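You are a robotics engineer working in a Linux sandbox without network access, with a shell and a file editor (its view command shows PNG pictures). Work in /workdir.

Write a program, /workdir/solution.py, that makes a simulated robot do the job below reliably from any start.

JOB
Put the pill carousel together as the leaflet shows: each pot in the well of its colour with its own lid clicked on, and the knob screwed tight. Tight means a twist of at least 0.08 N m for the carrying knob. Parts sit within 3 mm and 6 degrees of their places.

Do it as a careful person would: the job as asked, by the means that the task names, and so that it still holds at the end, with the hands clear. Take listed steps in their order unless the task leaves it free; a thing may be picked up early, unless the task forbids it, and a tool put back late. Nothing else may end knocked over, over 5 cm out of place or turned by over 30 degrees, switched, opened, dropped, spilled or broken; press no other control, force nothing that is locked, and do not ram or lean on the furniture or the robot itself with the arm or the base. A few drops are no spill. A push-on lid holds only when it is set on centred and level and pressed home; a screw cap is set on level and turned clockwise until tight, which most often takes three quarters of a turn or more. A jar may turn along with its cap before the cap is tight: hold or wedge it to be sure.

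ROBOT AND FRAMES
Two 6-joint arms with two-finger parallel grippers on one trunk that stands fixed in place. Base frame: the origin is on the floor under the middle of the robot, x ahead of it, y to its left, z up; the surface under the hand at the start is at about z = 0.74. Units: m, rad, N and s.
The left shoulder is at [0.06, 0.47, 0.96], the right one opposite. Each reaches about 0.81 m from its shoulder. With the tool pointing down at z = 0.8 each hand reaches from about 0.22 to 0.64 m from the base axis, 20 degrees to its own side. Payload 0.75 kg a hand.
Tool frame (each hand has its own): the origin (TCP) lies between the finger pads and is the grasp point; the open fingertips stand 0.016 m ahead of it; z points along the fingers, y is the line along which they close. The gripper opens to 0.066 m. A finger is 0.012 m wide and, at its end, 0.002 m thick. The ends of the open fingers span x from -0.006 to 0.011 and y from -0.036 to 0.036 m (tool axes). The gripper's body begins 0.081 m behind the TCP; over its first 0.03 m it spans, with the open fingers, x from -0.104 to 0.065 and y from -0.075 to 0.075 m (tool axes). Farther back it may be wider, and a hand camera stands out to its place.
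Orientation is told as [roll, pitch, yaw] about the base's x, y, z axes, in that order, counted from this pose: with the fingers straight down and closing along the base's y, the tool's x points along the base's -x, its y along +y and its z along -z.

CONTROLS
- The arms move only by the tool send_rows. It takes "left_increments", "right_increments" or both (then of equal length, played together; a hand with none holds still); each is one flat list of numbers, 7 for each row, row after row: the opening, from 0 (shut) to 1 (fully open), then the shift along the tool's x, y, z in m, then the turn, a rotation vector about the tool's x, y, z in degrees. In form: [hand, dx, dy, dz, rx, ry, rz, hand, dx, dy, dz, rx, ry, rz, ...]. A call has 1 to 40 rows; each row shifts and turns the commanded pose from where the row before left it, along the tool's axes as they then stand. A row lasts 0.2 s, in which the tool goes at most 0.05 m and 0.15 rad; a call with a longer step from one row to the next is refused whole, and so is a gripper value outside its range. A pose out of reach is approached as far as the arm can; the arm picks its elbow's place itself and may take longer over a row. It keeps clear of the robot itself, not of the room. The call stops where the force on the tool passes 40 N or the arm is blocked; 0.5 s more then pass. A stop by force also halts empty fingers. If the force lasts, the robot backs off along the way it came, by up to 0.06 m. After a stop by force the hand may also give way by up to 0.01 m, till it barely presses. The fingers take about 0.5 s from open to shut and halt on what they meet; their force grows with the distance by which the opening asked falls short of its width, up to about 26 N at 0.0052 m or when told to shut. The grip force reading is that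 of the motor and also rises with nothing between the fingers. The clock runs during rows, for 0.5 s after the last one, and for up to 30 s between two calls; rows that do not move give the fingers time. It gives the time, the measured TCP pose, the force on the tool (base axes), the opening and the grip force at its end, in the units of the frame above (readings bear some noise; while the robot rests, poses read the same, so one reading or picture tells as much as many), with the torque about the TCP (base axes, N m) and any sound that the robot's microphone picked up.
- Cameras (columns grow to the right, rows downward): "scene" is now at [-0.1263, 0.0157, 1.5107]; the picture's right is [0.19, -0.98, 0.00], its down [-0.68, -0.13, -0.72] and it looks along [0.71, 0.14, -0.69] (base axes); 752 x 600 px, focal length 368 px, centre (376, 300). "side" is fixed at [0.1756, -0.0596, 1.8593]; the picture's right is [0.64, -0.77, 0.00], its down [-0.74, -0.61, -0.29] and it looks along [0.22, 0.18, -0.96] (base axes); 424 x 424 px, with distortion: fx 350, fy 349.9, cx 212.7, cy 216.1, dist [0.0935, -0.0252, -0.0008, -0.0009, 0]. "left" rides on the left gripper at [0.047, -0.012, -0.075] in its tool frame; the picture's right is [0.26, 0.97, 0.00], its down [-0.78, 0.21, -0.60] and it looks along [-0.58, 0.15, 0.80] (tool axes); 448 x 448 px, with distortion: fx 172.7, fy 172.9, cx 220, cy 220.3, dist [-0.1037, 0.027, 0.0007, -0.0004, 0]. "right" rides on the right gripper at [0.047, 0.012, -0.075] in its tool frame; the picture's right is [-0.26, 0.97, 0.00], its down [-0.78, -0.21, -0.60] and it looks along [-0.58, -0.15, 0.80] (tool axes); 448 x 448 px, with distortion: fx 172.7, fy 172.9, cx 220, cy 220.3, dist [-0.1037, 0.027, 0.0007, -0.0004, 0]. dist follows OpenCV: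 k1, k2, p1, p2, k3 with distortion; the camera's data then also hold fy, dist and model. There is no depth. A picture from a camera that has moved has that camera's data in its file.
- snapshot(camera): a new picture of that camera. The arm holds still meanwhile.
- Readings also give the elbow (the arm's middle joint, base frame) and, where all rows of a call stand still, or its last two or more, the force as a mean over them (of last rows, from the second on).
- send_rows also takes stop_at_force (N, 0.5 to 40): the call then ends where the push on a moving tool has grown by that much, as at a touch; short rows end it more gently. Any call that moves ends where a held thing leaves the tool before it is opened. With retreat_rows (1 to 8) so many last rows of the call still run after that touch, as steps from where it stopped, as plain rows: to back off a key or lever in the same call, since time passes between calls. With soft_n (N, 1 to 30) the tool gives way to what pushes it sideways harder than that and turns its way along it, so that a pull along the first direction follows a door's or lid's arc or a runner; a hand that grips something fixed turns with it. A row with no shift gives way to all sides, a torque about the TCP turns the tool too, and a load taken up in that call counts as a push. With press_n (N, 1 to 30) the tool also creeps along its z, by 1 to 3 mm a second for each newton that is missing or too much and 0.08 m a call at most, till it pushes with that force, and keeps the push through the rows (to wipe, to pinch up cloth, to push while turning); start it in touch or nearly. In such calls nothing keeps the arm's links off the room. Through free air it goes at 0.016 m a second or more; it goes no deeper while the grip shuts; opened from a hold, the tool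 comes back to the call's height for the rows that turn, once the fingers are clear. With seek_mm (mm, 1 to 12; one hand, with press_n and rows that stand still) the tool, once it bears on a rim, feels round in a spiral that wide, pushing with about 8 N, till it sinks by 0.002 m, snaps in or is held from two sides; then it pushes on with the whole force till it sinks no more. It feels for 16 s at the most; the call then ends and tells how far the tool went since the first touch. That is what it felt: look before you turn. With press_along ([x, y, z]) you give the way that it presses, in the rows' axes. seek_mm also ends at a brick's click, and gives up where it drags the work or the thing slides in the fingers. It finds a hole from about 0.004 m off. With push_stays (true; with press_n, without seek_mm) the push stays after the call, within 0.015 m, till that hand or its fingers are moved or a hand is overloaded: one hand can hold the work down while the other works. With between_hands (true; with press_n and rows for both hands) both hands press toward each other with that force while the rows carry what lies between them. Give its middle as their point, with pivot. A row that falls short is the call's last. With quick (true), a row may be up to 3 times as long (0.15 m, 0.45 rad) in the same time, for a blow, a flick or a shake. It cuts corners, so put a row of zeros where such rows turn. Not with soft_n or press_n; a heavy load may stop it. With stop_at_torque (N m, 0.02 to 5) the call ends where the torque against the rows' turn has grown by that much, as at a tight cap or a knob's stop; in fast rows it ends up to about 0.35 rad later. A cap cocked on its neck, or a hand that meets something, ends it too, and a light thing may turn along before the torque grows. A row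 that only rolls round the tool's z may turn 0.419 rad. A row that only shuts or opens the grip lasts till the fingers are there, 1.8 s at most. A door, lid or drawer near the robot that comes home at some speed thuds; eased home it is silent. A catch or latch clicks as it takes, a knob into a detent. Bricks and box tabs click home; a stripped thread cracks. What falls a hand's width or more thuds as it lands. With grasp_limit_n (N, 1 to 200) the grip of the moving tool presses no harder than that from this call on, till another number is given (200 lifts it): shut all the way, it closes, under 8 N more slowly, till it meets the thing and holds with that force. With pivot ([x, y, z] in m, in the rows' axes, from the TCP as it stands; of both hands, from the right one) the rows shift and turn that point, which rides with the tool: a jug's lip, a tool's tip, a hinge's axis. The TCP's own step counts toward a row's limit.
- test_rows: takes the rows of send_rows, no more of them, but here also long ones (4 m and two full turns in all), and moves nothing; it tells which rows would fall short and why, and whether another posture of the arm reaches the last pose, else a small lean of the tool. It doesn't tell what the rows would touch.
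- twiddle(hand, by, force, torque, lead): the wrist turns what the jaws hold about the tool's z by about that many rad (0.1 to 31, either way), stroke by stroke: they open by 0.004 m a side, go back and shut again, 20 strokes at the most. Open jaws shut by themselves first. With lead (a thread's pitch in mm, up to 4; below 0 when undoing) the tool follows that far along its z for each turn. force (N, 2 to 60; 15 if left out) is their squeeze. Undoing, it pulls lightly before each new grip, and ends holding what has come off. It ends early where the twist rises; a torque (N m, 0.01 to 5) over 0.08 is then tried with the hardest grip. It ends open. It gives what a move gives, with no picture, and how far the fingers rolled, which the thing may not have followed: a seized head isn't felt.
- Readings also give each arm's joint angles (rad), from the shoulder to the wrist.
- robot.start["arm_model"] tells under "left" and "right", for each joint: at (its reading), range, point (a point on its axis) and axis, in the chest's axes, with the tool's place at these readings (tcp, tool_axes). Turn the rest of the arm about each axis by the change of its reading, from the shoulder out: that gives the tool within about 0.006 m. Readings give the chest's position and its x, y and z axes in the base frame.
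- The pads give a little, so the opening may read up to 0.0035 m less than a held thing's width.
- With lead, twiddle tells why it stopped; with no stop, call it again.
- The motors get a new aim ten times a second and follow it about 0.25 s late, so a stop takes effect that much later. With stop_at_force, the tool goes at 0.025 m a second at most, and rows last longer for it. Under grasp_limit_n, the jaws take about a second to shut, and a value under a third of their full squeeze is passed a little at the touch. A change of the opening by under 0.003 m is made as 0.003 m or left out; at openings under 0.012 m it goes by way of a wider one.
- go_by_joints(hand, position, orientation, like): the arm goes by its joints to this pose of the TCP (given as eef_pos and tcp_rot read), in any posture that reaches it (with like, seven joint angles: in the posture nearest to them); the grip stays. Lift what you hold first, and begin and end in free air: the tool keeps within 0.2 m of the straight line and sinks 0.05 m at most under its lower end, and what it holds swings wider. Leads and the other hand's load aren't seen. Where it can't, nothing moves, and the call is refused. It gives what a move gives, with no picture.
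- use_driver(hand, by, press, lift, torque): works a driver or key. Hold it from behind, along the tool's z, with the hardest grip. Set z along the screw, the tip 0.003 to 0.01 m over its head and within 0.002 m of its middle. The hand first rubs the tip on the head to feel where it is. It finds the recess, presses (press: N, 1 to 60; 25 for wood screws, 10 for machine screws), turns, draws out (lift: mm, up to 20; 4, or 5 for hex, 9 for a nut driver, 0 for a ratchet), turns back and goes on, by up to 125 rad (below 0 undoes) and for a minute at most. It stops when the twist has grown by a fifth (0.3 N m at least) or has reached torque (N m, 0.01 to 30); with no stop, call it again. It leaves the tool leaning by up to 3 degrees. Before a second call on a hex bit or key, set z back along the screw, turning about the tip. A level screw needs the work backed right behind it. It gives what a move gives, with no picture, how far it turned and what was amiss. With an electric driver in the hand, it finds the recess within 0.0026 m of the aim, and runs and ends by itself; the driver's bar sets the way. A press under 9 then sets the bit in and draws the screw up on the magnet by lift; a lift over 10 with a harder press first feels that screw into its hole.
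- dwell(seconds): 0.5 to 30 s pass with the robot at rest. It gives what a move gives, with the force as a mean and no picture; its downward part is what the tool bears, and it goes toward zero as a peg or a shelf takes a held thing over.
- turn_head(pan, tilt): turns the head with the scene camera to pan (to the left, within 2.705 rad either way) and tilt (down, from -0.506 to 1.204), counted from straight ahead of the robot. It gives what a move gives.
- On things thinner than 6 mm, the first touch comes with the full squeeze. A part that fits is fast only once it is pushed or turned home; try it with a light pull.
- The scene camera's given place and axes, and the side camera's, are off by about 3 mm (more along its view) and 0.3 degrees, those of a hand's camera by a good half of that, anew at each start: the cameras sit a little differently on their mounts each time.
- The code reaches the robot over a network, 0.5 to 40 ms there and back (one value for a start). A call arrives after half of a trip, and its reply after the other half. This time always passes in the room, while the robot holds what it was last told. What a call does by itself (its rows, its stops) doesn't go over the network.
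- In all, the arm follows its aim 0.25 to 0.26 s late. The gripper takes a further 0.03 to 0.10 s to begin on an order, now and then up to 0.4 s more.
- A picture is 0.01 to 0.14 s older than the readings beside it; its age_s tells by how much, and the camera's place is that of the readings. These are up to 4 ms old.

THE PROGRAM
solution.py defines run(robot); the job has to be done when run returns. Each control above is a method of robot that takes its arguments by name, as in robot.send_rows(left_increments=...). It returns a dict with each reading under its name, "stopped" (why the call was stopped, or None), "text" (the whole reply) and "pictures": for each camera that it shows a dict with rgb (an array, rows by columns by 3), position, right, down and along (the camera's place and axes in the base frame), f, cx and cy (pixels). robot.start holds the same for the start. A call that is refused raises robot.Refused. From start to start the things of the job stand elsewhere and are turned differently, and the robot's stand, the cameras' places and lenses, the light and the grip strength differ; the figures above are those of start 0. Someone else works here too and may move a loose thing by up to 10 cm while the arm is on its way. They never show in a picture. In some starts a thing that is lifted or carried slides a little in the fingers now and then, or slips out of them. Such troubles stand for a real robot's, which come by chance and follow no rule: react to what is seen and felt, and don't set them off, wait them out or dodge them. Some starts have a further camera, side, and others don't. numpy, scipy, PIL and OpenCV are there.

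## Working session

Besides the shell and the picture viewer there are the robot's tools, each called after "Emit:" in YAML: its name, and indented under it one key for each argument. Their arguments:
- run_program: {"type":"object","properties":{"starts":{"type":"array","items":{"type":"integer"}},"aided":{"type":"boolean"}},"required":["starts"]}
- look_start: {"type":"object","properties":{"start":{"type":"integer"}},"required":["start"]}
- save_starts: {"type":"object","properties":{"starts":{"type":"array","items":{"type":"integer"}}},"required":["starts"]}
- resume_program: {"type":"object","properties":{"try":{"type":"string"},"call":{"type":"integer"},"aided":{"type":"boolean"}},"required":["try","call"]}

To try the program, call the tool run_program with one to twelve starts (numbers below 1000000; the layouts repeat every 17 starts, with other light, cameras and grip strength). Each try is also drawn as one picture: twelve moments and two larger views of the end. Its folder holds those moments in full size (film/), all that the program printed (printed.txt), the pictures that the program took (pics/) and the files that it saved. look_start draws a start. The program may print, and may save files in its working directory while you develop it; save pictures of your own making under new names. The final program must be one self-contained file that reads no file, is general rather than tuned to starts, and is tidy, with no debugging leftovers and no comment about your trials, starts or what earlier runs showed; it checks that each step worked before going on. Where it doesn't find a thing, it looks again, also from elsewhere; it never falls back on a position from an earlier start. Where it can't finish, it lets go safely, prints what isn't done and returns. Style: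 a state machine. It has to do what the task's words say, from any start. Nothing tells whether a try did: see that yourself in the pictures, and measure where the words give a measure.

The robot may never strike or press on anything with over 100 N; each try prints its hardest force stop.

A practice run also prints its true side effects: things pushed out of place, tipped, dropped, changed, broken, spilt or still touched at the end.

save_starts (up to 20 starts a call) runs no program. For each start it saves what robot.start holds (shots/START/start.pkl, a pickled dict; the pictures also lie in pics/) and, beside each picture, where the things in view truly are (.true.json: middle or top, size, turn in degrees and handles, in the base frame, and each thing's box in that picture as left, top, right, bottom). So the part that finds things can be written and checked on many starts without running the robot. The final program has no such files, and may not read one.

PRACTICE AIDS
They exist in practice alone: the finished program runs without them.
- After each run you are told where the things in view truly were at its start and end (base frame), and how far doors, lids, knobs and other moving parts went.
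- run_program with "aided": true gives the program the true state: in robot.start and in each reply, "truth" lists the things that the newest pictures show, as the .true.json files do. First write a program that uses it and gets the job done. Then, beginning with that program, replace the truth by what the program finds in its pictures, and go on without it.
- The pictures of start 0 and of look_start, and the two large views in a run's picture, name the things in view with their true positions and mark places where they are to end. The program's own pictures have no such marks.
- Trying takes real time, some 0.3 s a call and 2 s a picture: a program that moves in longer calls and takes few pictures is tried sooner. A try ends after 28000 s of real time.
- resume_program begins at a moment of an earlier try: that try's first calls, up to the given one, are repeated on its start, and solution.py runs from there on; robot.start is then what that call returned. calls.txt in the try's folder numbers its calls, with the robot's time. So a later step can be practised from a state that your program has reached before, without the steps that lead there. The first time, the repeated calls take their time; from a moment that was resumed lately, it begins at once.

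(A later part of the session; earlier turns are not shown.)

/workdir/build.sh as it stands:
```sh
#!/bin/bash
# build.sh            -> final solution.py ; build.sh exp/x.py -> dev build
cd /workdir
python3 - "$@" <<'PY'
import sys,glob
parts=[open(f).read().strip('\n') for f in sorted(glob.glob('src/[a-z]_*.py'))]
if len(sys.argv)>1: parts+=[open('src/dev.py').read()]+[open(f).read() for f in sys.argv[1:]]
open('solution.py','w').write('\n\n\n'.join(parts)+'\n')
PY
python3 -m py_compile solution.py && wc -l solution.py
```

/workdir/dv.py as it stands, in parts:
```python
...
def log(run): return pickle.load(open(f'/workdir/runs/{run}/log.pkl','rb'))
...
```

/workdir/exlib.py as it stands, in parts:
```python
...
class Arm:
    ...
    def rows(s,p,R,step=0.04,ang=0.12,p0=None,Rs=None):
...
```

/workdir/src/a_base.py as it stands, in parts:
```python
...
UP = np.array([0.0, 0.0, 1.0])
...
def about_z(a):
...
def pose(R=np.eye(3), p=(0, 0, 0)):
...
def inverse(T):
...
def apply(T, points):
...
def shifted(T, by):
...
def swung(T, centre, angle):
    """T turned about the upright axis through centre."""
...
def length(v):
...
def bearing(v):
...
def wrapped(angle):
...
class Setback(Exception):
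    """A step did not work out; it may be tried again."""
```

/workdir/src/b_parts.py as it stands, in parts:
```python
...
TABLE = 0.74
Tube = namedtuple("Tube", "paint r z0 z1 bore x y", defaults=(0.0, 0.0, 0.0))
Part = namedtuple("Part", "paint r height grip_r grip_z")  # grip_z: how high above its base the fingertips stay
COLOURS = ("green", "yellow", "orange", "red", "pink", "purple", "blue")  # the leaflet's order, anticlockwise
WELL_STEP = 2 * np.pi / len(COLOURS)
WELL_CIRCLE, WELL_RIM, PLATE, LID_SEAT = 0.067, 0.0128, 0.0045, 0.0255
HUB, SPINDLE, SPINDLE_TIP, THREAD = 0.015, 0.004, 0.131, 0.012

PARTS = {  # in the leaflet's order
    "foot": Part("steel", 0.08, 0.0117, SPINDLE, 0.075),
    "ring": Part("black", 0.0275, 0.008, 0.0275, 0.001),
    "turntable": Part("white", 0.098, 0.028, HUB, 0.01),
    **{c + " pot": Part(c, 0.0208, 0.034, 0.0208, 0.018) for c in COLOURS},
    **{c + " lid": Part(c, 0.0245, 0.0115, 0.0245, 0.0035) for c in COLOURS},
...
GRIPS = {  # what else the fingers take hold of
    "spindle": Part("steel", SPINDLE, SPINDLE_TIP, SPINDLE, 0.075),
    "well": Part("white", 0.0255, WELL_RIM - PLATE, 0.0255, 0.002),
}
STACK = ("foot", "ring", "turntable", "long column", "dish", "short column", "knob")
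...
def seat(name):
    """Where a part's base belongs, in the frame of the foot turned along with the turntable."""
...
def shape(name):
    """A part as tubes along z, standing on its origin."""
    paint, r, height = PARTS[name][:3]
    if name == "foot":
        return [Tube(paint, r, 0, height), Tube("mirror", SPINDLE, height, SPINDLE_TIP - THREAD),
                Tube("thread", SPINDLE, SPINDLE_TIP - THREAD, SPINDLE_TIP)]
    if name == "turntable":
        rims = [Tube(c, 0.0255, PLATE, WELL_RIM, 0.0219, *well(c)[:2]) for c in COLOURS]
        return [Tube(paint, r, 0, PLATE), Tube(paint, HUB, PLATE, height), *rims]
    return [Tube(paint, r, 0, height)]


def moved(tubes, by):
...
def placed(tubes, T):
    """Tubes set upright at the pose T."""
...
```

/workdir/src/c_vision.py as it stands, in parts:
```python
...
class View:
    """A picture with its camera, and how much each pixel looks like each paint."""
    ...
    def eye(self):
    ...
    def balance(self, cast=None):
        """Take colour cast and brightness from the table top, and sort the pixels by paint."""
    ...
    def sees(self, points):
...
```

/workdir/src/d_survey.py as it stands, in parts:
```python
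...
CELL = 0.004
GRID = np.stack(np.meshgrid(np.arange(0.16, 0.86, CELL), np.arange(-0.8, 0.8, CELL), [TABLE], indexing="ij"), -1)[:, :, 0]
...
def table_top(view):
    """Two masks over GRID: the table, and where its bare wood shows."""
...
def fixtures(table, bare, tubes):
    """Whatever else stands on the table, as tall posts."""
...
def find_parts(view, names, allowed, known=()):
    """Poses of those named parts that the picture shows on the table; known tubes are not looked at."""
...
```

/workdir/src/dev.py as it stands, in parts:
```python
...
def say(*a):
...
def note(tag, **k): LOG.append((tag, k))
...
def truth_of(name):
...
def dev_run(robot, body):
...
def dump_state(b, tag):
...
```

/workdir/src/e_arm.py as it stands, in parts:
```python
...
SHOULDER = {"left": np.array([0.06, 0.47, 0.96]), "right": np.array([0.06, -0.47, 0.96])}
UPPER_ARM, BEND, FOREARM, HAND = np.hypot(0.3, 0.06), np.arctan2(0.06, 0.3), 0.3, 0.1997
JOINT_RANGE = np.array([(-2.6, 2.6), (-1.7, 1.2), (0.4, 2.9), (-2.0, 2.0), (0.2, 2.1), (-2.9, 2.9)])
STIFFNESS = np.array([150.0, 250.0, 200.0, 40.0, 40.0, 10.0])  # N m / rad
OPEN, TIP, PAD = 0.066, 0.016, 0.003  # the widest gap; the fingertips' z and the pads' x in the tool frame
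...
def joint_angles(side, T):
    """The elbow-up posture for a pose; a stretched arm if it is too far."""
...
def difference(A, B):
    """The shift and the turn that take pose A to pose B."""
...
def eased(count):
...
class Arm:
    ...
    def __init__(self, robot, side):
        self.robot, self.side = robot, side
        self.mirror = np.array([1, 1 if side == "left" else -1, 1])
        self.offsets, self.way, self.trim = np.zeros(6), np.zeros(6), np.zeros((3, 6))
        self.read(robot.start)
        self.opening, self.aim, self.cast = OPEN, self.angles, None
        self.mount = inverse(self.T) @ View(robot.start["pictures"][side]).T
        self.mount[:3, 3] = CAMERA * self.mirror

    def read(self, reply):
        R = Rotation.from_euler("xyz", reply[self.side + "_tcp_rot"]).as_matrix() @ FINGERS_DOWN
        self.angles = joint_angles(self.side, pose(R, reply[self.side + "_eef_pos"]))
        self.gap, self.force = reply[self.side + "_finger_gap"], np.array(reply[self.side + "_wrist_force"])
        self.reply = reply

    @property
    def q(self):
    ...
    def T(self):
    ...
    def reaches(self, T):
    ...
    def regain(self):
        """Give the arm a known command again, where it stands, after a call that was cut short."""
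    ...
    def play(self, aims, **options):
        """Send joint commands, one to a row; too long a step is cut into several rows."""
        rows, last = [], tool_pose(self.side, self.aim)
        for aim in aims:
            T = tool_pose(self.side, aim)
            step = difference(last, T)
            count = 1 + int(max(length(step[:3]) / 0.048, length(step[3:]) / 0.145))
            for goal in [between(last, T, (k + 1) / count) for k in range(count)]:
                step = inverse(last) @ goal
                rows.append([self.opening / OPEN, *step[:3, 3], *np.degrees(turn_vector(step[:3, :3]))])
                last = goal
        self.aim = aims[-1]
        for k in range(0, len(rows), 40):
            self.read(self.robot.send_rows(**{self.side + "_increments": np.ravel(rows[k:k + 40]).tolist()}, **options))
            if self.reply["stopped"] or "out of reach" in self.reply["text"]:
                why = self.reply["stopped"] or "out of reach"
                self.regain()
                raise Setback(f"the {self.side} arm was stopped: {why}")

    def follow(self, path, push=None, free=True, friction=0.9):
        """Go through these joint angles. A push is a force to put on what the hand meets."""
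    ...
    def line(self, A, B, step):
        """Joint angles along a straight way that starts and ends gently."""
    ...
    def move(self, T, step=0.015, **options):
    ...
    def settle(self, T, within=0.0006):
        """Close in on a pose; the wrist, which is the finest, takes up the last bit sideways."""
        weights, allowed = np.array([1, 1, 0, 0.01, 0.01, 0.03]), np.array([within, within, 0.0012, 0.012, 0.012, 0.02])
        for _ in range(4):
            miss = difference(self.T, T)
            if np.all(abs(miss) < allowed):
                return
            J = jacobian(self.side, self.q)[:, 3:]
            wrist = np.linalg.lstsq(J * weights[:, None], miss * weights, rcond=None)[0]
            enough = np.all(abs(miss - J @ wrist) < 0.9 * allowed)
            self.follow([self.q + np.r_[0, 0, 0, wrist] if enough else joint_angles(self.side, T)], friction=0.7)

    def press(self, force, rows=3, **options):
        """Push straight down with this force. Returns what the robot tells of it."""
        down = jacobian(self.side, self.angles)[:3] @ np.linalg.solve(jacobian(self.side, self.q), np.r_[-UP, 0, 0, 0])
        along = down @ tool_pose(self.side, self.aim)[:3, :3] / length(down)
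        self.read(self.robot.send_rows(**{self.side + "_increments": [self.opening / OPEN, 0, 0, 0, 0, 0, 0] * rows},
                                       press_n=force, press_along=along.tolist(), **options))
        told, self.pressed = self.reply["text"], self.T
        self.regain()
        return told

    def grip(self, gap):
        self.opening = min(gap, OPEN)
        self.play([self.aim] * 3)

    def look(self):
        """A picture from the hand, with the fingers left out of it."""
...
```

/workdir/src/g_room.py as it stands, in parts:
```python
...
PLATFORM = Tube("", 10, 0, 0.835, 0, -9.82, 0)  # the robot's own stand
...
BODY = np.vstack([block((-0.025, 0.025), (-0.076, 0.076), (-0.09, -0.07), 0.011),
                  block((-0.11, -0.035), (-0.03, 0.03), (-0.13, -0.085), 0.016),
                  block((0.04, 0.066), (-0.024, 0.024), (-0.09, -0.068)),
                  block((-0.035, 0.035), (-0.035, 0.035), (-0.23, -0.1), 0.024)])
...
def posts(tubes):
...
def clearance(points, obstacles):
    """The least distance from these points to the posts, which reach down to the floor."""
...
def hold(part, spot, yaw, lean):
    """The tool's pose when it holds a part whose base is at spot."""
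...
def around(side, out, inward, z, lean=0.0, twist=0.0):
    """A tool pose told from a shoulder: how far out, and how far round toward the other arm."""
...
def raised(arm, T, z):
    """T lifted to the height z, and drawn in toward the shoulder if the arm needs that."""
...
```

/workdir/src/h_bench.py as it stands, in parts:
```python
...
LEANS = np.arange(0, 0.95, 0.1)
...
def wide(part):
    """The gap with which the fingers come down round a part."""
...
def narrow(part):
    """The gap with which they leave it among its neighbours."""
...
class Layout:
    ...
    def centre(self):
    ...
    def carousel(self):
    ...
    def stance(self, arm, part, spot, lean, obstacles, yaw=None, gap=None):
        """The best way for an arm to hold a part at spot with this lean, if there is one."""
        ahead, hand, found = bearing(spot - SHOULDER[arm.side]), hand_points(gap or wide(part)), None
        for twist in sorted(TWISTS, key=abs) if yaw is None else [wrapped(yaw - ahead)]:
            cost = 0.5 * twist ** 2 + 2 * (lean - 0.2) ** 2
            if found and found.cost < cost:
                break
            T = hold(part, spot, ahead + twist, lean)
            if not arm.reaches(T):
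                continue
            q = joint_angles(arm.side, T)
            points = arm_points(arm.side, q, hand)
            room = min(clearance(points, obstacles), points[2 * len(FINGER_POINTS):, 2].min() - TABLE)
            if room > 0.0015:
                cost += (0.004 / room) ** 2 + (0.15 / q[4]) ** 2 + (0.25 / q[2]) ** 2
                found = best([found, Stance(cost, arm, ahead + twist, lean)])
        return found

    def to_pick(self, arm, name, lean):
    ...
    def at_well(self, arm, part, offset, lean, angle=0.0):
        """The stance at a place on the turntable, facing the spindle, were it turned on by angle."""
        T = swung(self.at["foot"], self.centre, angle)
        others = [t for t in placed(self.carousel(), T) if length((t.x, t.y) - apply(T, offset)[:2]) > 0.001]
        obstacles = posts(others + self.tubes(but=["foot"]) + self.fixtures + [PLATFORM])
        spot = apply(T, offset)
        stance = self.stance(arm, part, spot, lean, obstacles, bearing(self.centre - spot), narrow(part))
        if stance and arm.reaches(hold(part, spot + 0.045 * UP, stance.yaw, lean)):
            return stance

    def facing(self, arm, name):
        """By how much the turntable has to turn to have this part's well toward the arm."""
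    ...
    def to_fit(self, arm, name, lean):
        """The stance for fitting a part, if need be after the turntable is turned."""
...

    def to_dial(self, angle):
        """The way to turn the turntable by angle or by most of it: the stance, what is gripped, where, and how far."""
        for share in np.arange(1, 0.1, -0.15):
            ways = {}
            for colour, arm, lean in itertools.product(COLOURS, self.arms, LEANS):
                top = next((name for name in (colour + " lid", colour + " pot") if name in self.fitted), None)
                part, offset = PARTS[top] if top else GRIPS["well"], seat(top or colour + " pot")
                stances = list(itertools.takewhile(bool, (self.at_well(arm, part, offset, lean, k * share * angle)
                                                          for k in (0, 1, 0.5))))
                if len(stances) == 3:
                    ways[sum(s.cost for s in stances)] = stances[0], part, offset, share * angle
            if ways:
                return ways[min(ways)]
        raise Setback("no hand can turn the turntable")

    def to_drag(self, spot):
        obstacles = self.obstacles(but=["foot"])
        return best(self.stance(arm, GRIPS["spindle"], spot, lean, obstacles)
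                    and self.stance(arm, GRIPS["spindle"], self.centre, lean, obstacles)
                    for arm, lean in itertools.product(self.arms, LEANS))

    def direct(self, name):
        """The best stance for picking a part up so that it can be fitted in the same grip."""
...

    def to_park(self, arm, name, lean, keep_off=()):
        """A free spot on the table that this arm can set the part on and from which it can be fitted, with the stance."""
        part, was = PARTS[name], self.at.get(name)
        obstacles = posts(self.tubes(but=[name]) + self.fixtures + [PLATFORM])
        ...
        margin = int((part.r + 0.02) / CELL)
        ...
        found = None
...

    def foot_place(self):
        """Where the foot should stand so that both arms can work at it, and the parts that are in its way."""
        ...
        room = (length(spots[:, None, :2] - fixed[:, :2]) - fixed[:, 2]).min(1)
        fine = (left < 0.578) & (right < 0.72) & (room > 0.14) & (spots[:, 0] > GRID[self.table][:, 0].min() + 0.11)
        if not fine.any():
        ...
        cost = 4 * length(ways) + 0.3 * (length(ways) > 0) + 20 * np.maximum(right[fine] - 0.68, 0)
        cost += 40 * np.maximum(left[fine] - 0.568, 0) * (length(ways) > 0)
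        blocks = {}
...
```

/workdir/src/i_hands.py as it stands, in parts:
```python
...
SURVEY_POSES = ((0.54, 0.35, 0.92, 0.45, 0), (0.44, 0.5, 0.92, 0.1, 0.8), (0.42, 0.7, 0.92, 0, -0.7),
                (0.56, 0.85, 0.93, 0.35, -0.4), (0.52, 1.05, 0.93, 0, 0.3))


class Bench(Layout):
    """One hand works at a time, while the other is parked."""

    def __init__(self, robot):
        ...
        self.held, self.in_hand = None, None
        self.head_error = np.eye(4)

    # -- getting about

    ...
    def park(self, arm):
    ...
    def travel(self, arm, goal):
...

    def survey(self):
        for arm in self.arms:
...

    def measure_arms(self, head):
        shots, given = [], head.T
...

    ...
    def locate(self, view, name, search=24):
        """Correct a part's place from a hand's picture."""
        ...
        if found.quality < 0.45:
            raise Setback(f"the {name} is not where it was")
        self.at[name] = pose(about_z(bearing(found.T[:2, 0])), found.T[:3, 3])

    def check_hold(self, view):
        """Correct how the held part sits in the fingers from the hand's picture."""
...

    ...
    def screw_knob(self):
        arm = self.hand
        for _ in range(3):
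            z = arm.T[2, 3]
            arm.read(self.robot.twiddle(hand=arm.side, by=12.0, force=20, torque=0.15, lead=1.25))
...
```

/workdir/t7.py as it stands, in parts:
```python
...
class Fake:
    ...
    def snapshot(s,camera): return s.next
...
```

View /workdir/pics/a.png

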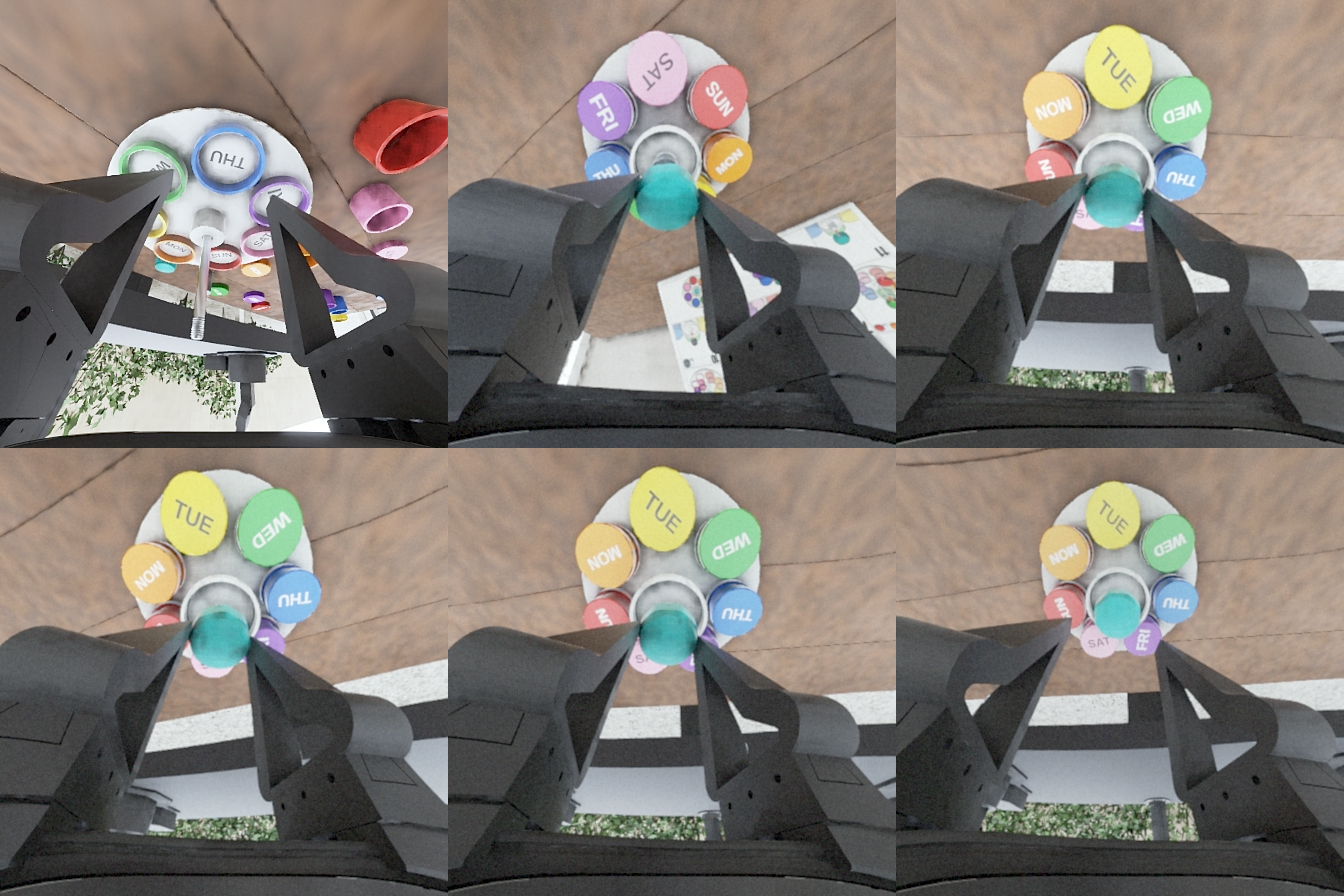

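```bash
cd /workdir
python3 - <<'E'
s=open('src/b_parts.py').read()
s=s.replace('"foot": Part("steel", 0.08, 0.0117, SPINDLE, 0.075)','"foot": Part("steel", 0.08, 0.016, SPINDLE, 0.075)')
s=s.replace('''[Tube(paint, r, 0, height), Tube("mirror", SPINDLE, height,''','''[Tube(paint, r, 0, FOOT_RIM), Tube("mirror", SPINDLE, FOOT_RIM,''')
s=s.replace('HUB, SPINDLE, SPINDLE_TIP, THREAD = 0.015,','FOOT_RIM, HUB, SPINDLE, SPINDLE_TIP, THREAD = 0.0117, 0.015,')
s=s.replace('0.0045, 0.0255\n','0.0045, 0.0262\n')
open('src/b_parts.py','w').write(s)
s=open('src/e_arm.py').read()
s=s.replace('(0.4, 2.9), (-2.0','(0.6, 2.9), (-2.0')
s=s.replace('''            count = 1 + int(max(length(step[:3]) / 0.048, length(step[3:]) / 0.145))
''','''            rolling = np.allclose(aim[:5], self.aim[:5], 0, 1e-9) and np.allclose(last[:3, 2:], T[:3, 2:], 0, 1e-9)
            count = 1 + int(max(length(step[:3]) / 0.048, length(step[3:]) / (0.41 if rolling else 0.145)))
''')
s=s.replace('''        self.aim = aims[-1]
        for k in range(0, len(rows), 40):
            self.read(self.robot.send_rows(**{self.side + "_increments": np.ravel(rows[k:k + 40]).tolist()}, **options))
            if self.reply["stopped"] or "out of reach" in self.reply["text"]:
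                why = self.reply["stopped"] or "out of reach"
                self.regain()
                raise Setback(f"the {self.side} arm was stopped: {why}")
''','''        self.aim = aims[-1]
        for k in range(0, len(rows), 40):
            self.read(self.robot.send_rows(**{self.side + "_increments": np.ravel(rows[k:k + 40]).tolist()}, **options))
            why = self.reply["stopped"] or "out of reach" in self.reply["text"] and "out of reach"
            if why:
                self.regain()
                raise Stopped(f"the {self.side} arm: {why}")
''')
s=s.replace('''        self.reply = reply
''','''        self.twist, self.reply = -reply[self.side + "_moment"][2], reply
        self.snaps += "snap" in reply.get("text", "")
''')
s=s.replace('''        self.read(robot.start)
''','''        self.snaps = 0
        self.read(robot.start)
''')
s=s.replace('''        for _ in range(4):
            miss = difference(self.T, T)''','''        for _ in range(3):
            miss = difference(self.T, T)''')
s=s.replace('''        told, self.pressed = self.reply["text"], self.T
        self.regain()
        return told
''','''        self.regain()
''').replace("Push straight down with this force. Returns what the robot tells of it.","Push straight down with this force.")
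s=s.replace('''    def grip(self, gap):''','''    def roll(self, angle, step, **options):
        """Turn the hand alone about its own axis."""
        shares = np.linspace(0, 1, 2 + int(abs(angle) / step))[1:]
        self.play([self.aim + np.r_[np.zeros(5), share * angle] for share in shares], **options)

    def grip(self, gap):''')
open('src/e_arm.py','w').write(s)
s=open('src/a_base.py').read()
s+='''

class Stopped(Setback):
    """The robot cut a move short."""
'''
open('src/a_base.py','w').write(s)
s=open('src/h_bench.py').read()
s=s.replace("(0.25 / q[2]) ** 2","(0.4 / (q[2] - BEND)) ** 4")
s=s.replace('''        if stance and arm.reaches(hold(part, spot + 0.045 * UP, stance.yaw, lean)):''','''        if stance and arm.reaches(hold(part, spot + 0.045 * UP, stance.yaw, lean)):''')
s=s.replace("(left < 0.578)","(left < 0.57)").replace("left[fine] - 0.568","left[fine] - 0.56")
open('src/h_bench.py','w').write(s)
E
python3 t13.py | cut -c1-260; python3 - <<'E'
exec(open('/workdir/dv.py').read())
L=log('011_start9');C=[(t,k) for t,k in L if 'args' in k and t!='snapshot']
print(C[-3][1]['reply'].keys()); print([k['reply']['text'] for t,k in C if 'snap' in k['reply']['text']][0][-700:])
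E
```

```text
0: drag 0.16 R0.67 [green lid L0.4 c0.3 ->(0.45,0.30)] [pink lid L0.2 c0.1 ->(0.62,0.33)] [long column L0.2 c0.1 ->(0.52,0.32)] L2 L2 R2 R3 R4 [red pot FAIL 0] NO:red pot R3 R3 R3 L2 R4 L4 R5 L4 R4 R5 L2 L1 L1 L0  1s
1: drag 0.09 R0.68 L2 L2 L2 R4 R5 R3 R3 R3 R4 R2 R5 R5 R5 R5 R4 R5 L2 L1 L1 [knob R0.1 c0.1 ->(0.32,-0.02)] L0  1s
2: drag 0.12 R0.63 [ring L0.2 c0.1 ->(0.28,-0.07)] L2 L2 R2 R3 R5 R3 R3 R3 R3 R2 R4 R4 R5 R4 R5 R5 L5 L1 L2 L0  1s
3: drag 0.15 R0.61 [ring R0.2 c0.1 ->(0.38,-0.21)] [dish L0.1 c0.1 ->(0.38,0.21)] R3 L2 R2 R3 R3 R5 R3 R3 R3 R2 R5 R5 R5 R4 R5 R5 R3 L2 L1 [knob R0.1 c0.1 ->(0.27,-0.07)] L0  1s
4: drag 0.01 R0.63 R5 L2 R1 R4 R3 R3 R3 R3 R3 R1 R5 R4 R5(c2.1) R5(c2.0) R5 R5 L4 L1 L1 [knob R0.3 c0.3 ->(0.26,0.00)] L0  1s
5: drag 0.14 R0.68 [long column L0.2 c0.1 ->(0.42,0.33)] L1 L2 R3 R4 L3 [red pot R0.8 c1.2 ->(0.28,-0.01)] R3 L3 R4 R4 R3 R4 R5 R5 R4 R4 R5 L1 L1 L0 L0  1s
6: drag 0.05 R0.71 L2 L2 R4 R4 R5 R5 R4 R4 R4 R3 R5 R5 R4 R4 R5 R5 L2 L1 L0 [knob L0.5 c2.2 ->(0.35,0.24)] L0  1s
7: drag 0.02 R0.63 L2 L2 R2 R3 R3 R6 R4 R3 R3 R1 R5 R4 R5(c2.0) R4 R5 R4 L2 L3 L1 L0  1s
8: drag 0.14 R0.66 [ring L0.1 c0.1 ->(0.30,-0.04)] [long column L0.2 c0.1 ->(0.46,0.22)] L2 L2 R2 R3 R3 L2 R4 R4 R6 R4 R5 R5 R5 R4 R5 R5 L2 L2 L1 [knob R0.1 c0.1 ->(0.32,-0.06)] L0  1s
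9: drag 0.03 R0.68 L2 L2 R2 R3 R4 R3 R3 R3 R3 R3 L4 R4 R5 R5 R5 L1 L1 L1 [knob R0.2 c0.1 ->(0.32,-0.02)] L0  1s
10: drag 0.06 R0.68 [short column L0.2 c0.2 ->(0.59,0.26)] L1 L1 R2 R3 R3 L4 R3 R3 R4 R4 R5 R4 R5(c2.9) L4 R4 R5(c2.3) L1 L0 L2 L0  1s
11: drag 0.12 R0.63 [ring L0.2 c0.1 ->(0.27,-0.04)] L2 L2 R2 R5 R3 R3 R3 R3 R3 R2 R5 R4 R4 R5 R5 R5 L1 L2 L2 [knob R0.1 c0.1 ->(0.27,-0.03)] L0  1s
12: drag 0.15 R0.57 [ring L0.1 c0.1 ->(0.32,0.18)] [red pot R0.2 c0.1 ->(0.57,-0.19)] L1 L2 R1 R5 R2 R3 R3 R3 R3 R1 R5 R5 R4 R4 R4 R4 L1 L2 L1 R0  1s
13: drag 0.12 R0.67 [ring L0.2 c0.1 ->(0.62,0.30)] L3 L2 R2 [yellow pot R0.7 c0.8 ->(0.46,-0.12)] R3 L3 L3 [pink pot R0.7 c0.8 ->(0.46,-0.12)] R3 R3 R3 R2 R4 L4 R5 R4 R5 R5 L2 L2 L0 L0  1s
14: drag 0.12 R0.68 [ring L0.2 c0.1 ->(0.39,0.24)] L2 L2 R3 R3 R3 R3 R3 R5 R4 R2 R4 R4 R5 R4 R5 R5 L2 L1 L0 [knob R0.5 c0.4 ->(0.29,0.03)] L0  1s
15: drag 0.09 R0.64 L2 L2 R1 [yellow pot R0.8 c1.1 ->(0.40,-0.12)] R3 R3 R3 R3 R3 R4 R2 R5 R4 R5 L4 R5 R5 L2 L1 L1 L0  1s
16: drag 0.03 R0.60 L1 L2 R2 R3 R5 L4 R3 R3 R3 R2 R4 R4 R5 R4 R4 R4(c2.5) L3 L1 L2 [knob R0.2 c0.5 ->(0.27,-0.08)] L0  2s
dict_keys(['stopped', 'text', 't', 'left_eef_pos', 'left_tcp_rot', 'left_wrist_force', 'left_moment', 'left_finger_gap', 'left_gripper_force', 'left_joint angles', 'left_elbow', 'right_eef_pos', 'right_tcp_rot', 'right_wrist_force', 'right_moment', 'right_finger_gap', 'right_gripper_force', 'right_joint angles', 'right_elbow', "left joints allow a turn about the tool's z of", 'chest position', 'chest axes', 'head pan, tilt', 'truth', 'pictures'])
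t: [0.052, -0.204, 1.222]
right_wrist_force: [-2.3, -2.4, 2.4]
right_mean force: [-2.86, -3.48, 10.35]
right_moment: [0.23, -0.08, -0.03]
right_finger_gap: 0.0482
right_gripper_force: 27.0
right_joint angles: [0.836, 0.96, 0.0, 0.866, 0.138, 1.15, -0.438]
right_elbow: [0.248, -0.2621, 1.083]
right joints allow a turn about the tool's z of: [3.491, -2.618]
the right tool went since the first touch: [0.0012, 0.0003, -0.0011]
chest position: [0.0, 0.0001, 0.96]
chest axes: [[1.0, 0.0, 0.0001], [0.0, 1.0, 0.0], [-0.0001, 0.0, 1.0]]
head pan, tilt: [0.0, 0.899]
heard: snap
stopped in row 3 (right hand): it sank and bears again, or is held from two sides; the commanded pose is now the measured one
```

```bash
cd /workdir && python3 - <<'E'
s=open('src/h_bench.py').read()
a=s.index('    def to_dial(self, angle):'); z=s.index('    def to_drag(self, spot):')
s=s[:a]+'''    def wanted_turn(self, arm, name, lean):
        """By how much the turntable must turn before this pot or lid can be fitted."""
        now, ideal = self.at_well(arm, PARTS[name], seat(name), lean), self.to_fit(arm, name, lean)
        if now and now.cost < ideal.cost + 0.4:
            return 0.0
        ahead = self.facing(arm, name) + 0.3  # leaves room to turn on to the next well in the same grip
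        then = self.at_well(arm, PARTS[name], seat(name), lean, ahead)
        return wrapped(ahead if then and then.cost < ideal.cost + 0.3 else ahead - 0.3)

    def to_swing(self, arm, part, offset, lean, angle):
        """The stance from which an arm can take what stands at a well through this angle."""
        stances = list(itertools.takewhile(bool, (self.at_well(arm, part, offset, lean, k * angle) for k in (0, 1, 0.5))))
        return stances[0]._replace(cost=sum(s.cost for s in stances)) if len(stances) == 3 else None

    def to_dial(self, angle):
        """The way to turn the turntable by angle or by most of it: the stance, what is gripped, where, and how far."""
        for share in np.arange(1, 0.1, -0.15):
            ways = {}
            for colour, arm, lean in itertools.product(COLOURS, self.arms, LEANS):
                top = next((name for name in (colour + " lid", colour + " pot") if name in self.fitted), None)
                part, offset = PARTS[top] if top else GRIPS["well"], seat(top or colour + " pot")
                stance = self.to_swing(arm, part, offset, lean, share * angle)
                if stance and stance.cost < 9:
                    ways[stance.cost] = stance, part, offset, share * angle
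            if ways:
                return ways[min(ways)]
        raise Setback("no hand can turn the turntable")

'''+s[z:]
a=s.index('    def to_park(self'); z=s.index('    def foot_place(self):')
s=s[:a]+'''    def handy(self, name, spot, site):
        """Whether a part at spot can still be picked up with the pots and lids on a carousel that stands at site."""
        later = [other for other in self.at if list(PARTS).index(other) > list(PARTS).index(name)]
        built = STACK[:STACK.index(name)] if name in STACK else STACK[:3]
        tubes = [t for under in built for t in moved(shape(under), site + seat(under))]
        if name not in STACK[:3]:
            tubes.append(Tube("", 0.093, 0, TABLE + seat("red lid")[2] + PARTS["red lid"].height, 0, *site[:2]))
        obstacles = posts(tubes + self.tubes(but=self.at.keys() - later) + self.fixtures + [PLATFORM])
        stances = (self.stance(arm, PARTS[name], spot, lean, obstacles) for lean in LEANS for arm in self.arms)
        return any(stance and stance.cost < 3 for stance in stances)

    def to_park(self, arm, name, lean, site=None):
        """A free spot on the table where this arm can set a part down, and the stance there.

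        From there the part can be fitted at once, or later when the foot has been brought to site."""
        part, was = PARTS[name], self.at.pop(name, None)
        obstacles = self.obstacles()
        track = [Tube("", 0.11, 0, 0, 0, x, y) for x, y, _ in np.linspace(self.centre, self.centre if site is None else site, 6)]
        taken = np.vstack([obstacles, posts(track)])
        margin = int((part.r + 0.025) / CELL)
        inside = cv2.erode(np.uint8(self.table), np.ones((2 * margin + 1,) * 2, np.uint8), borderValue=0) > 0
        spots = GRID[::3, ::3][inside[::3, ::3]]
        room = (length(spots[:, None, :2] - taken[:, :2]) - taken[:, 2]).min(1) - part.r
        out = length((spots - SHOULDER[arm.side])[:, :2])
        cost = (0.012 / np.maximum(room, 1e-3)) ** 2 + 3 * length(spots - self.centre) + 10 * np.maximum(out - 0.58, 0)
        found = None
        for k in [k for k in np.argsort(cost) if room[k] > 0.012 and out[k] < 0.75][:400]:
            self.at[name], stance = pose(p=spots[k]), self.stance(arm, part, spots[k], lean, obstacles)
            if stance and stance.cost < 3 and (self.direct(name) if site is None else self.handy(name, spots[k], site)):
                found = spots[k], stance
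                break
        self.at.pop(name, None)
        if was is not None:
            self.at[name] = was
        return found

    def to_shift(self, name, site=None):
        """The stance for picking a part up in order to park it."""
        picks = filter(None, (self.to_pick(arm, name, lean) for arm in self.arms for lean in LEANS))
        return next((s for s in sorted(picks, key=lambda s: s.cost) if self.to_park(s.arm, name, s.lean, site)), None)

'''+s[z:]
open('src/h_bench.py','w').write(s)

s=open('src/i_hands.py').read()
a=s.index('    def survey(self):'); z=s.index('    def measure_arms(self, head):')
s=s[:a]+'''    def head_view(self, pan=0.0, tilt=0.9):
        self.robot.turn_head(pan=pan, tilt=tilt)
        view = View(self.robot.snapshot(camera="scene")["pictures"]["scene"])
        view.T = self.head_error @ view.T
        return view.balance()

    def missing(self):
        return [name for name in PARTS if name not in self.at and name not in self.fitted[1:] and name != self.held]

    def search(self, view, within=np.inf):
        """Add the missing parts that a picture shows."""
        allowed = self.table & view.sees(GRID) & (length(GRID - view.eye) < within)
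        for spot in self.mirages:
            allowed &= length(GRID - spot) > 0.015
        self.at.update(find_parts(view, self.missing(), allowed, self.tubes()))

    def survey(self):
        """Find the carousel and all loose parts anew, from the head."""
        for arm in self.arms:
            self.park(arm)
        view = self.head_view()
        if len(self.fitted) > 1:
            found = fit(view, self.at["foot"], self.carousel(), tilt=1e-4, spin=0.1, slide=0.02, rise=1e-5, search=50)
            say("carousel from the head", found.quality, difference(self.at["foot"], found.T) * 1e3)
            self.at = {"foot": found.T if found.quality > 0.45 else self.at["foot"]}
        else:
            self.at = {}
        if self.table is None:
            table, bare = table_top(view)
            self.table, self.at = table, find_parts(view, list(PARTS), table)
            self.fixtures = fixtures(table, bare, self.tubes())
        self.search(view)
        for pan, tilt in ((0.3, 1.0), (-0.3, 0.8)):
            if self.missing():
                self.search(self.head_view(pan, tilt))
        return view

    def search_by_hand(self):
        """Look over the table with the hands' cameras for what the head cannot see."""
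        for arm, where in itertools.product(self.arms, SEARCH_POSES):
            if self.missing():
                self.travel(arm, around(arm.side, *where))
                self.search(arm.look(), within=0.35)

'''+s[z:]
s=s.replace('''

class Bench(Layout):''','''
SEARCH_POSES = ((0.56, 0.2, 0.95, 0.4), (0.6, 0.55, 0.95, 0.45), (0.6, 0.85, 0.95, 0.45), (0.42, 0.95, 0.95, 0.1),
                (0.32, 0.45, 0.95, 0.1), (0.32, -0.2, 0.95, 0.1))


class Bench(Layout):''',1).replace("0, 0.3))\n\nSEARCH","0, 0.3))\nSEARCH")
s=s.replace('''        self.head_error = np.eye(4)
''','''        self.head_error, self.mirages = np.eye(4), []
''')
s=s.replace('''            raise Setback(f"the {name} is not where it was")
''','''            self.mirages = self.mirages[-2:] + [self.at[name][:3, 3]] * (name != "foot")
            raise Setback(f"the {name} is not where it was")
''')
a=s.index('    def check_hold(self, view):')
s=s[:a]+'''    def check_hold(self, view, first=False):
        """Measure how the held part sits in the fingers; later on, whether it has slid."""
        arm, tubes = self.hand, shape(self.held)
        T = arm.T @ self.in_hand
        kept = fit(view, T, tubes, tilt=1e-4, spin=0.05, slide=0.004 if first else 1e-5, rise=0.001 if first else 1e-5, search=8 * first)
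        slid = fit(view, T, tubes, tilt=0.1, spin=0.05, slide=0.005, rise=0.005, search=14)
        note("hold", name=self.held, guess=T, T=kept.T, cam=view.T, tool=arm.T, side=arm.side, gap=arm.gap, first=first)
        say("in hand", self.held, "q %.2f" % kept.quality, difference(self.in_hand, inverse(arm.T) @ kept.T)[:3] * 1e3, "slid q %.2f" % slid.quality, difference(self.in_hand, inverse(arm.T) @ slid.T) * 1e3, truth_of(self.held))
        if slid.quality > max(0.5, kept.quality + 0.25):
            say("!! SLID")
            self.in_hand = inverse(arm.T) @ slid.T
        elif first and kept.quality > 0.45:
            self.in_hand = inverse(arm.T) @ kept.T

    # -- taking and leaving

    def grips(self, part):
        return -0.005 < self.hand.gap - 2 * part.grip_r < 0.003

    def close_on(self, stance, name, part, offset=(0, 0, 0), gap=None):
        """Grip a loose part, or a part of the carousel at an offset from the foot."""
        arm, rise = stance.arm, part.height - part.grip_z
        T = hold(part, apply(self.at[name], offset), stance.yaw, stance.lean)
        arm.opening = gap or wide(part)
        self.travel(arm, raised(arm, T, T[2, 3] + rise + 0.028))
        self.locate(arm.look(), name)
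        T, planned = hold(part, apply(self.at[name], offset), stance.yaw, stance.lean), T
        if length(T[:3, 3] - planned[:3, 3]) > 0.012:
            raise Moved(f"the {name} has moved")
        above = raised(arm, T, T[2, 3] + rise + 0.004)
        if arm.opening < 2 * part.grip_r + 0.014:
            arm.move(above)
            arm.settle(above, 0.0015)
            arm.move(T, 0.012)
        else:
            arm.follow(arm.line(arm.T, above, 0.015) + arm.line(above, T, 0.012))
        arm.settle(T, 0.0015)
        say("grasp miss", difference(arm.T, T) * 1e3)
        arm.grip(0)
        if not self.grips(part):
            raise Setback(f"the fingers did not close on the {name}")

    def pick(self, stance, name):
        arm = stance.arm
        self.close_on(stance, name, PARTS[name])
        self.held, self.in_hand, self.lean = name, inverse(arm.T) @ self.at.pop(name), stance.lean
        self.in_hand[1, 3] = 0
        arm.move(raised(arm, arm.T, arm.T[2, 3] + 0.02))
        self.check_hold(arm.look(), first=True)

    def tool_for(self, spot, yaw):
        """The tool's pose that has the held part upright with its base at spot."""
        T = pose(p=spot) @ inverse(self.in_hand)
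        return swung(T, spot, yaw - bearing(T[:2, 1]) + np.pi / 2)

    def base(self):
        """Where the held part's base is."""
        return (self.hand.T @ self.in_hand)[:3, 3]

    def let_go(self, gap, rise):
        self.hand.grip(gap)
        self.held = None
        self.hand.move(raised(self.hand, self.hand.T, self.hand.T[2, 3] + rise), 0.02)

    def set_down(self, spot, yaw):
        arm, name, T = self.hand, self.held, self.tool_for(spot, yaw)
        self.travel(arm, raised(arm, T, T[2, 3] + 0.02))
        self.check_hold(arm.look())
        arm.move(self.tool_for(spot - 0.001 * UP, yaw), 0.012, free=False)
        self.at[name] = pose(about_z(bearing((arm.T @ self.in_hand)[:2, 0])), np.r_[self.base()[:2], TABLE])
        self.let_go(wide(PARTS[name]), PARTS[name].height + 0.02)

    # -- the carousel

    def drag_foot(self, stance, spot):
        """The foot is too heavy to lift: pull it along by its spindle."""
        arm, way = stance.arm, spot - self.centre
        self.close_on(stance, "foot", GRIPS["spindle"], gap=0.04)
        yaw = stance.yaw + bearing(spot - SHOULDER[arm.side]) - bearing(self.centre - SHOULDER[arm.side])
        arm.move(hold(GRIPS["spindle"], spot, yaw, stance.lean), 0.008, push=5 * UP + 3 * way / length(way))
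        arm.regain()
        self.at["foot"] = pose(self.at["foot"][:3, :3], np.r_[apply(arm.T, (PAD, 0, TIP))[:2], TABLE])
        self.let_go(0.04, SPINDLE_TIP - GRIPS["spindle"].grip_z + 0.02)
        self.locate(arm.look(), "foot")

    def swing(self, angle):
        """Take the turntable round by what the hand grips on it."""
        arm, shares = self.hand, eased(2 + int(abs(angle) / 0.09))
        arm.follow([joint_angles(arm.side, swung(arm.T, self.centre, share * angle)) for share in shares], free=False)
        self.at["foot"] = swung(self.at["foot"], self.centre, angle)

    def dial(self, stance, part, offset, angle):
        self.close_on(stance, "foot", part, offset, narrow(part) + 0.002)
        self.swing(angle)
        self.let_go(narrow(part), 0.045)
        self.locate(stance.arm.look(), "foot")

    def put_in(self, spot, yaw, clear, depth):
        """From a little above spot go down past it by depth; if the held part bears there, feel for the way in."""
        arm = self.hand
        arm.move(self.tool_for(spot + clear * UP, yaw), 0.012)
        arm.settle(self.tool_for(spot + clear * UP, yaw), 0.0007)
        say("hover", (self.base() - spot) @ about_z(yaw) * 1e3)
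        arm.move(self.tool_for(spot - depth * UP, yaw), 0.005, free=False)
        say("down", (self.base() - spot) @ about_z(yaw) * 1e3, arm.force)
        if spot[2] - self.base()[2] < 0.004:
            arm.press(3, seek_mm=5)
            say("sought", (self.base() - spot) @ about_z(yaw) * 1e3, truth_of(self.held), truth_of("foot"))
        if spot[2] - self.base()[2] < 0.004:
            raise Setback(f"the {self.held} did not go in")

    def thread_on(self):
        """Put the held part's hole over the spindle's tip."""
        arm = self.hand
        yaw = self.to_fit(arm, self.held, self.lean).yaw
        self.travel(arm, self.tool_for(self.centre + (SPINDLE_TIP + 0.015) * UP, yaw))
        view = arm.look()
        self.check_hold(view)
        if self.held != "turntable":
            self.locate(view, "foot")
        self.put_in(self.centre + SPINDLE_TIP * UP, yaw, 0.0035, 0.0095)

    def slide_down(self):
        """Lower a threaded-on part as far as the spindle leaves room for the hand."""
        arm, name, obstacles = self.hand, self.held, posts(placed(self.carousel(), self.at["foot"]))
        T, left = arm.T, self.base()[2] - self.centre[2] - seat(name)[2]
        while left > 0.001 and arm.reaches(shifted(T, -0.002 * UP)) and clearance(apply(T, BODY), obstacles) > 0.004:
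            T, left = shifted(T, -0.002 * UP), left - 0.002
        arm.move(T, 0.012, free=False)
        say("released above seat", self.base()[2] - self.centre[2] - seat(name)[2], difference(arm.T, T) * 1e3, arm.force)
        if name == "turntable":
            self.at["foot"] = pose(about_z(bearing((arm.T @ self.in_hand)[:2, 0])), self.centre)

    def set_in_well(self):
        """Put the held pot into its well, or the held lid over its pot's rim."""
        arm, name = self.hand, self.held
        spot = apply(self.at["foot"], seat(name))
        self.travel(arm, self.tool_for(spot + 0.042 * UP, bearing(self.centre - spot)))
        view = arm.look()
        self.check_hold(view)
        self.locate(view, "foot")
        spot = apply(self.at["foot"], seat(name))
        self.put_in(spot + 0.008 * UP, bearing(self.centre - spot), 0.0035, 0.009)

    def press_lid(self):
        arm, before = self.hand, self.hand.snaps
        for force in (14, 20, 27):
            arm.press(force, rows=4)
            say("pressed", force, arm.snaps - before, (self.base() - apply(self.at["foot"], seat(self.held))) * 1e3)
            if arm.snaps > before:
                return
        raise Setback(f"the {self.held} did not click on")

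    def screw_knob(self):
        arm = self.hand
        for stroke in range(6):
            while arm.angles[5] < 2.3:
                try:
                    arm.roll(0.5, 0.1, stop_at_torque=0.15)
                except Stopped as why:
                    say("STOP", why)
                    for k in range(4):
                        arm.roll(0.03, 0.015)
                        arm.play([arm.aim] * 3)
                        say("more", "%.3f lag %.4f" % (arm.angles[5], arm.aim[5] - arm.angles[5]), arm.twist, (self.base() - self.centre) * 1e3, truth_of("foot"))
                    arm.look()
                    return
                say("roll", "%.2f lag %.4f" % (arm.angles[5], arm.aim[5] - arm.angles[5]), arm.twist, (self.base() - self.centre) * 1e3)
            arm.grip(2 * PARTS["knob"].r + 0.012)
            arm.roll(-2.5 - arm.angles[5], 0.4)
            arm.grip(0)
            say("regrip", arm.gap)
'''
open('src/i_hands.py','w').write(s)
s=open('src/a_base.py').read()
s+='''

class Moved(Setback):
    """A part was found a little away from the place that the plan was made for."""
'''
open('src/a_base.py','w').write(s)
E
cat > src/j_job.py <<'E'
# ---------------------------------------------------------------- the job, as a state machine


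class Job:
    """Each state is a method that does one step and returns the next state."""

    def __init__(self, robot):
        self.bench = Bench(robot)
        self.measured, self.setbacks, self.failed_fits = False, 0, 0
        self.name = self.stance = self.site = self.turning = self.errand = None

    def run(self):
        state = self.start
        while state:
            try:
                say("===", state.__name__, self.name)
                state = state()
            except Setback as why:
                print("Setback:", why)
                say("!! Setback", why)
                self.setbacks += 1
                if state == self.stop:
                    break
                state = self.stop if self.setbacks > 8 else self.plan if isinstance(why, Moved) else self.recover
        self.report()

    def to_do(self):
        return [name for name in PARTS if name not in self.bench.fitted and name not in SKIP]

    # -- finding out

    def start(self):
        for arm in self.bench.arms:
            arm.regain()
        return self.survey

    def survey(self):
        bench = self.bench
        head = bench.survey()
        if not self.measured:
            bench.measure_arms(head)
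            self.measured = True
        return self.search if bench.missing() else self.plan

    def search(self):
        bench = self.bench
        say("missing", bench.missing())
        bench.search_by_hand()
        if {"foot", self.to_do()[0]} & set(bench.missing()):
            bench.mirages = []
            raise Setback("not found: " + ", ".join(bench.missing()))
        return self.plan

    # -- deciding

    def plan(self):
        bench = self.bench
        dump_state(bench, self.name)
        if not self.to_do():
            return self.stop
        if self.to_do()[0] not in bench.at:
            return self.survey
        self.site = None
        if len(bench.fitted) == 1:
            self.site, blocking = bench.foot_place()
            if blocking:
                return self.shift(blocking)
            if length(self.site - bench.centre) > 0:
                return self.drag_foot
            cramped = [name for name in self.to_do()[2:] if name in bench.at
                       and not bench.handy(name, bench.at[name][:3, 3], self.site) and bench.to_shift(name, self.site)]
            if cramped:
                return self.shift(cramped)
            self.site = None
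        self.name = self.to_do()[0]
        self.stance = bench.direct(self.name)
        if not self.stance:
            return self.shift([self.name])
        self.turning = self.name not in STACK and bench.wanted_turn(self.stance.arm, self.name, self.stance.lean)
        self.errand = self.fit
        return self.dial if self.turning else self.pick

    def shift(self, names):
        """Plan to park one of these parts elsewhere, or else what lies next to it."""
        bench = self.bench
        neighbours = sorted(bench.at.keys() - {"foot", *names}, key=lambda n: length(bench.at[n][:3, 3] - bench.at[names[0]][:3, 3]))
        for self.name in names + neighbours[:3]:
            self.stance = bench.to_shift(self.name, self.site)
            if self.stance:
                self.errand = self.park_part
                return self.pick
        raise Setback(f"the {names[0]} is out of reach")

    # -- doing

    def drag_foot(self):
        stance = self.bench.to_drag(self.site)
        if not stance:
            raise Setback("the foot is out of reach")
        self.bench.drag_foot(stance, self.site)
        return self.plan

    def dial(self):
        self.bench.dial(*self.bench.to_dial(self.turning))
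        return self.plan

    def pick(self):
        self.failed_fits = 0
        say("stance", self.stance.arm.side, "lean %.1f cost %.1f" % (self.stance.lean, self.stance.cost))
        self.bench.pick(self.stance, self.name)
        return self.errand

    def park_part(self):
        bench = self.bench
        place = bench.to_park(bench.hand, bench.held, bench.lean, self.site)
        if not place:
            raise Setback(f"there is no room to set the {bench.held} down")
        bench.set_down(place[0], place[1].yaw)
        return self.plan

    def fit(self):
        if self.name in STACK:
            self.bench.thread_on()
            return self.screw if self.name == "knob" else self.lower
        self.bench.set_in_well()
        return self.click if self.name.endswith("lid") else self.turn_on

    def lower(self):
        self.bench.slide_down()
        return self.release

    def click(self):
        self.bench.press_lid()
        return self.turn_on

    def screw(self):
        self.bench.screw_knob()
        return self.release

    def turn_on(self):
        """While the hand is still at the turntable, bring the next well round."""
        bench = self.bench
        bench.fitted.append(self.name)
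        bench.held, following = None, self.to_do()[0]
        stance = following not in STACK and following in bench.at and bench.direct(following)
        angle = stance and bench.wanted_turn(stance.arm, following, stance.lean)
        if angle and bench.to_swing(bench.hand, PARTS[self.name], seat(self.name), bench.lean, angle):
            bench.swing(angle)
        return self.release

    def release(self):
        bench, part = self.bench, PARTS[self.name]
        if self.name in STACK:
            bench.fitted.append(self.name)
            bench.let_go(wide(part), bench.centre[2] + SPINDLE_TIP + 0.015 - bench.base()[2])
        else:
            bench.let_go(narrow(part), 0.045)
        return self.check

    def check(self):
        bench = self.bench
        bench.locate(bench.hand.look(), "foot")
        say("fitted", self.name, truth_of(self.name), truth_of("foot"))
        self.setbacks = 0
        return self.plan

    # -- when something has gone wrong

    def recover(self):
        bench = self.bench
        if bench.held and bench.grips(PARTS[bench.held]):
            self.failed_fits += 1
            return self.errand if self.failed_fits < 3 else self.park_part
        if bench.hand:
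            bench.let_go(max(bench.hand.opening, bench.hand.gap + 0.008), 0.03)
        return self.survey

    def stop(self):
        bench = self.bench
        if bench.held:
            self.park_part()
        for arm in bench.arms:
            bench.park(arm)

    def report(self):
        print("Not done: " + ", ".join(self.to_do()) if self.to_do() else "The carousel is put together.")


def run(robot):
    Job(robot).run()
E
cat > exp/short.py <<'E'
SKIP = [n for n in PARTS if n not in STACK]
def run(robot): dev_run(robot, lambda r: Job(r).run())
E
cat > exp/full.py <<'E'
SKIP = []
def run(robot): dev_run(robot, lambda r: Job(r).run())
E
sed -i 's/        if len(self.fitted) > 1:\n            found = fit/XX/' src/i_hands.py; ./build.sh exp/short.py
```

```text
1578 solution.py
```

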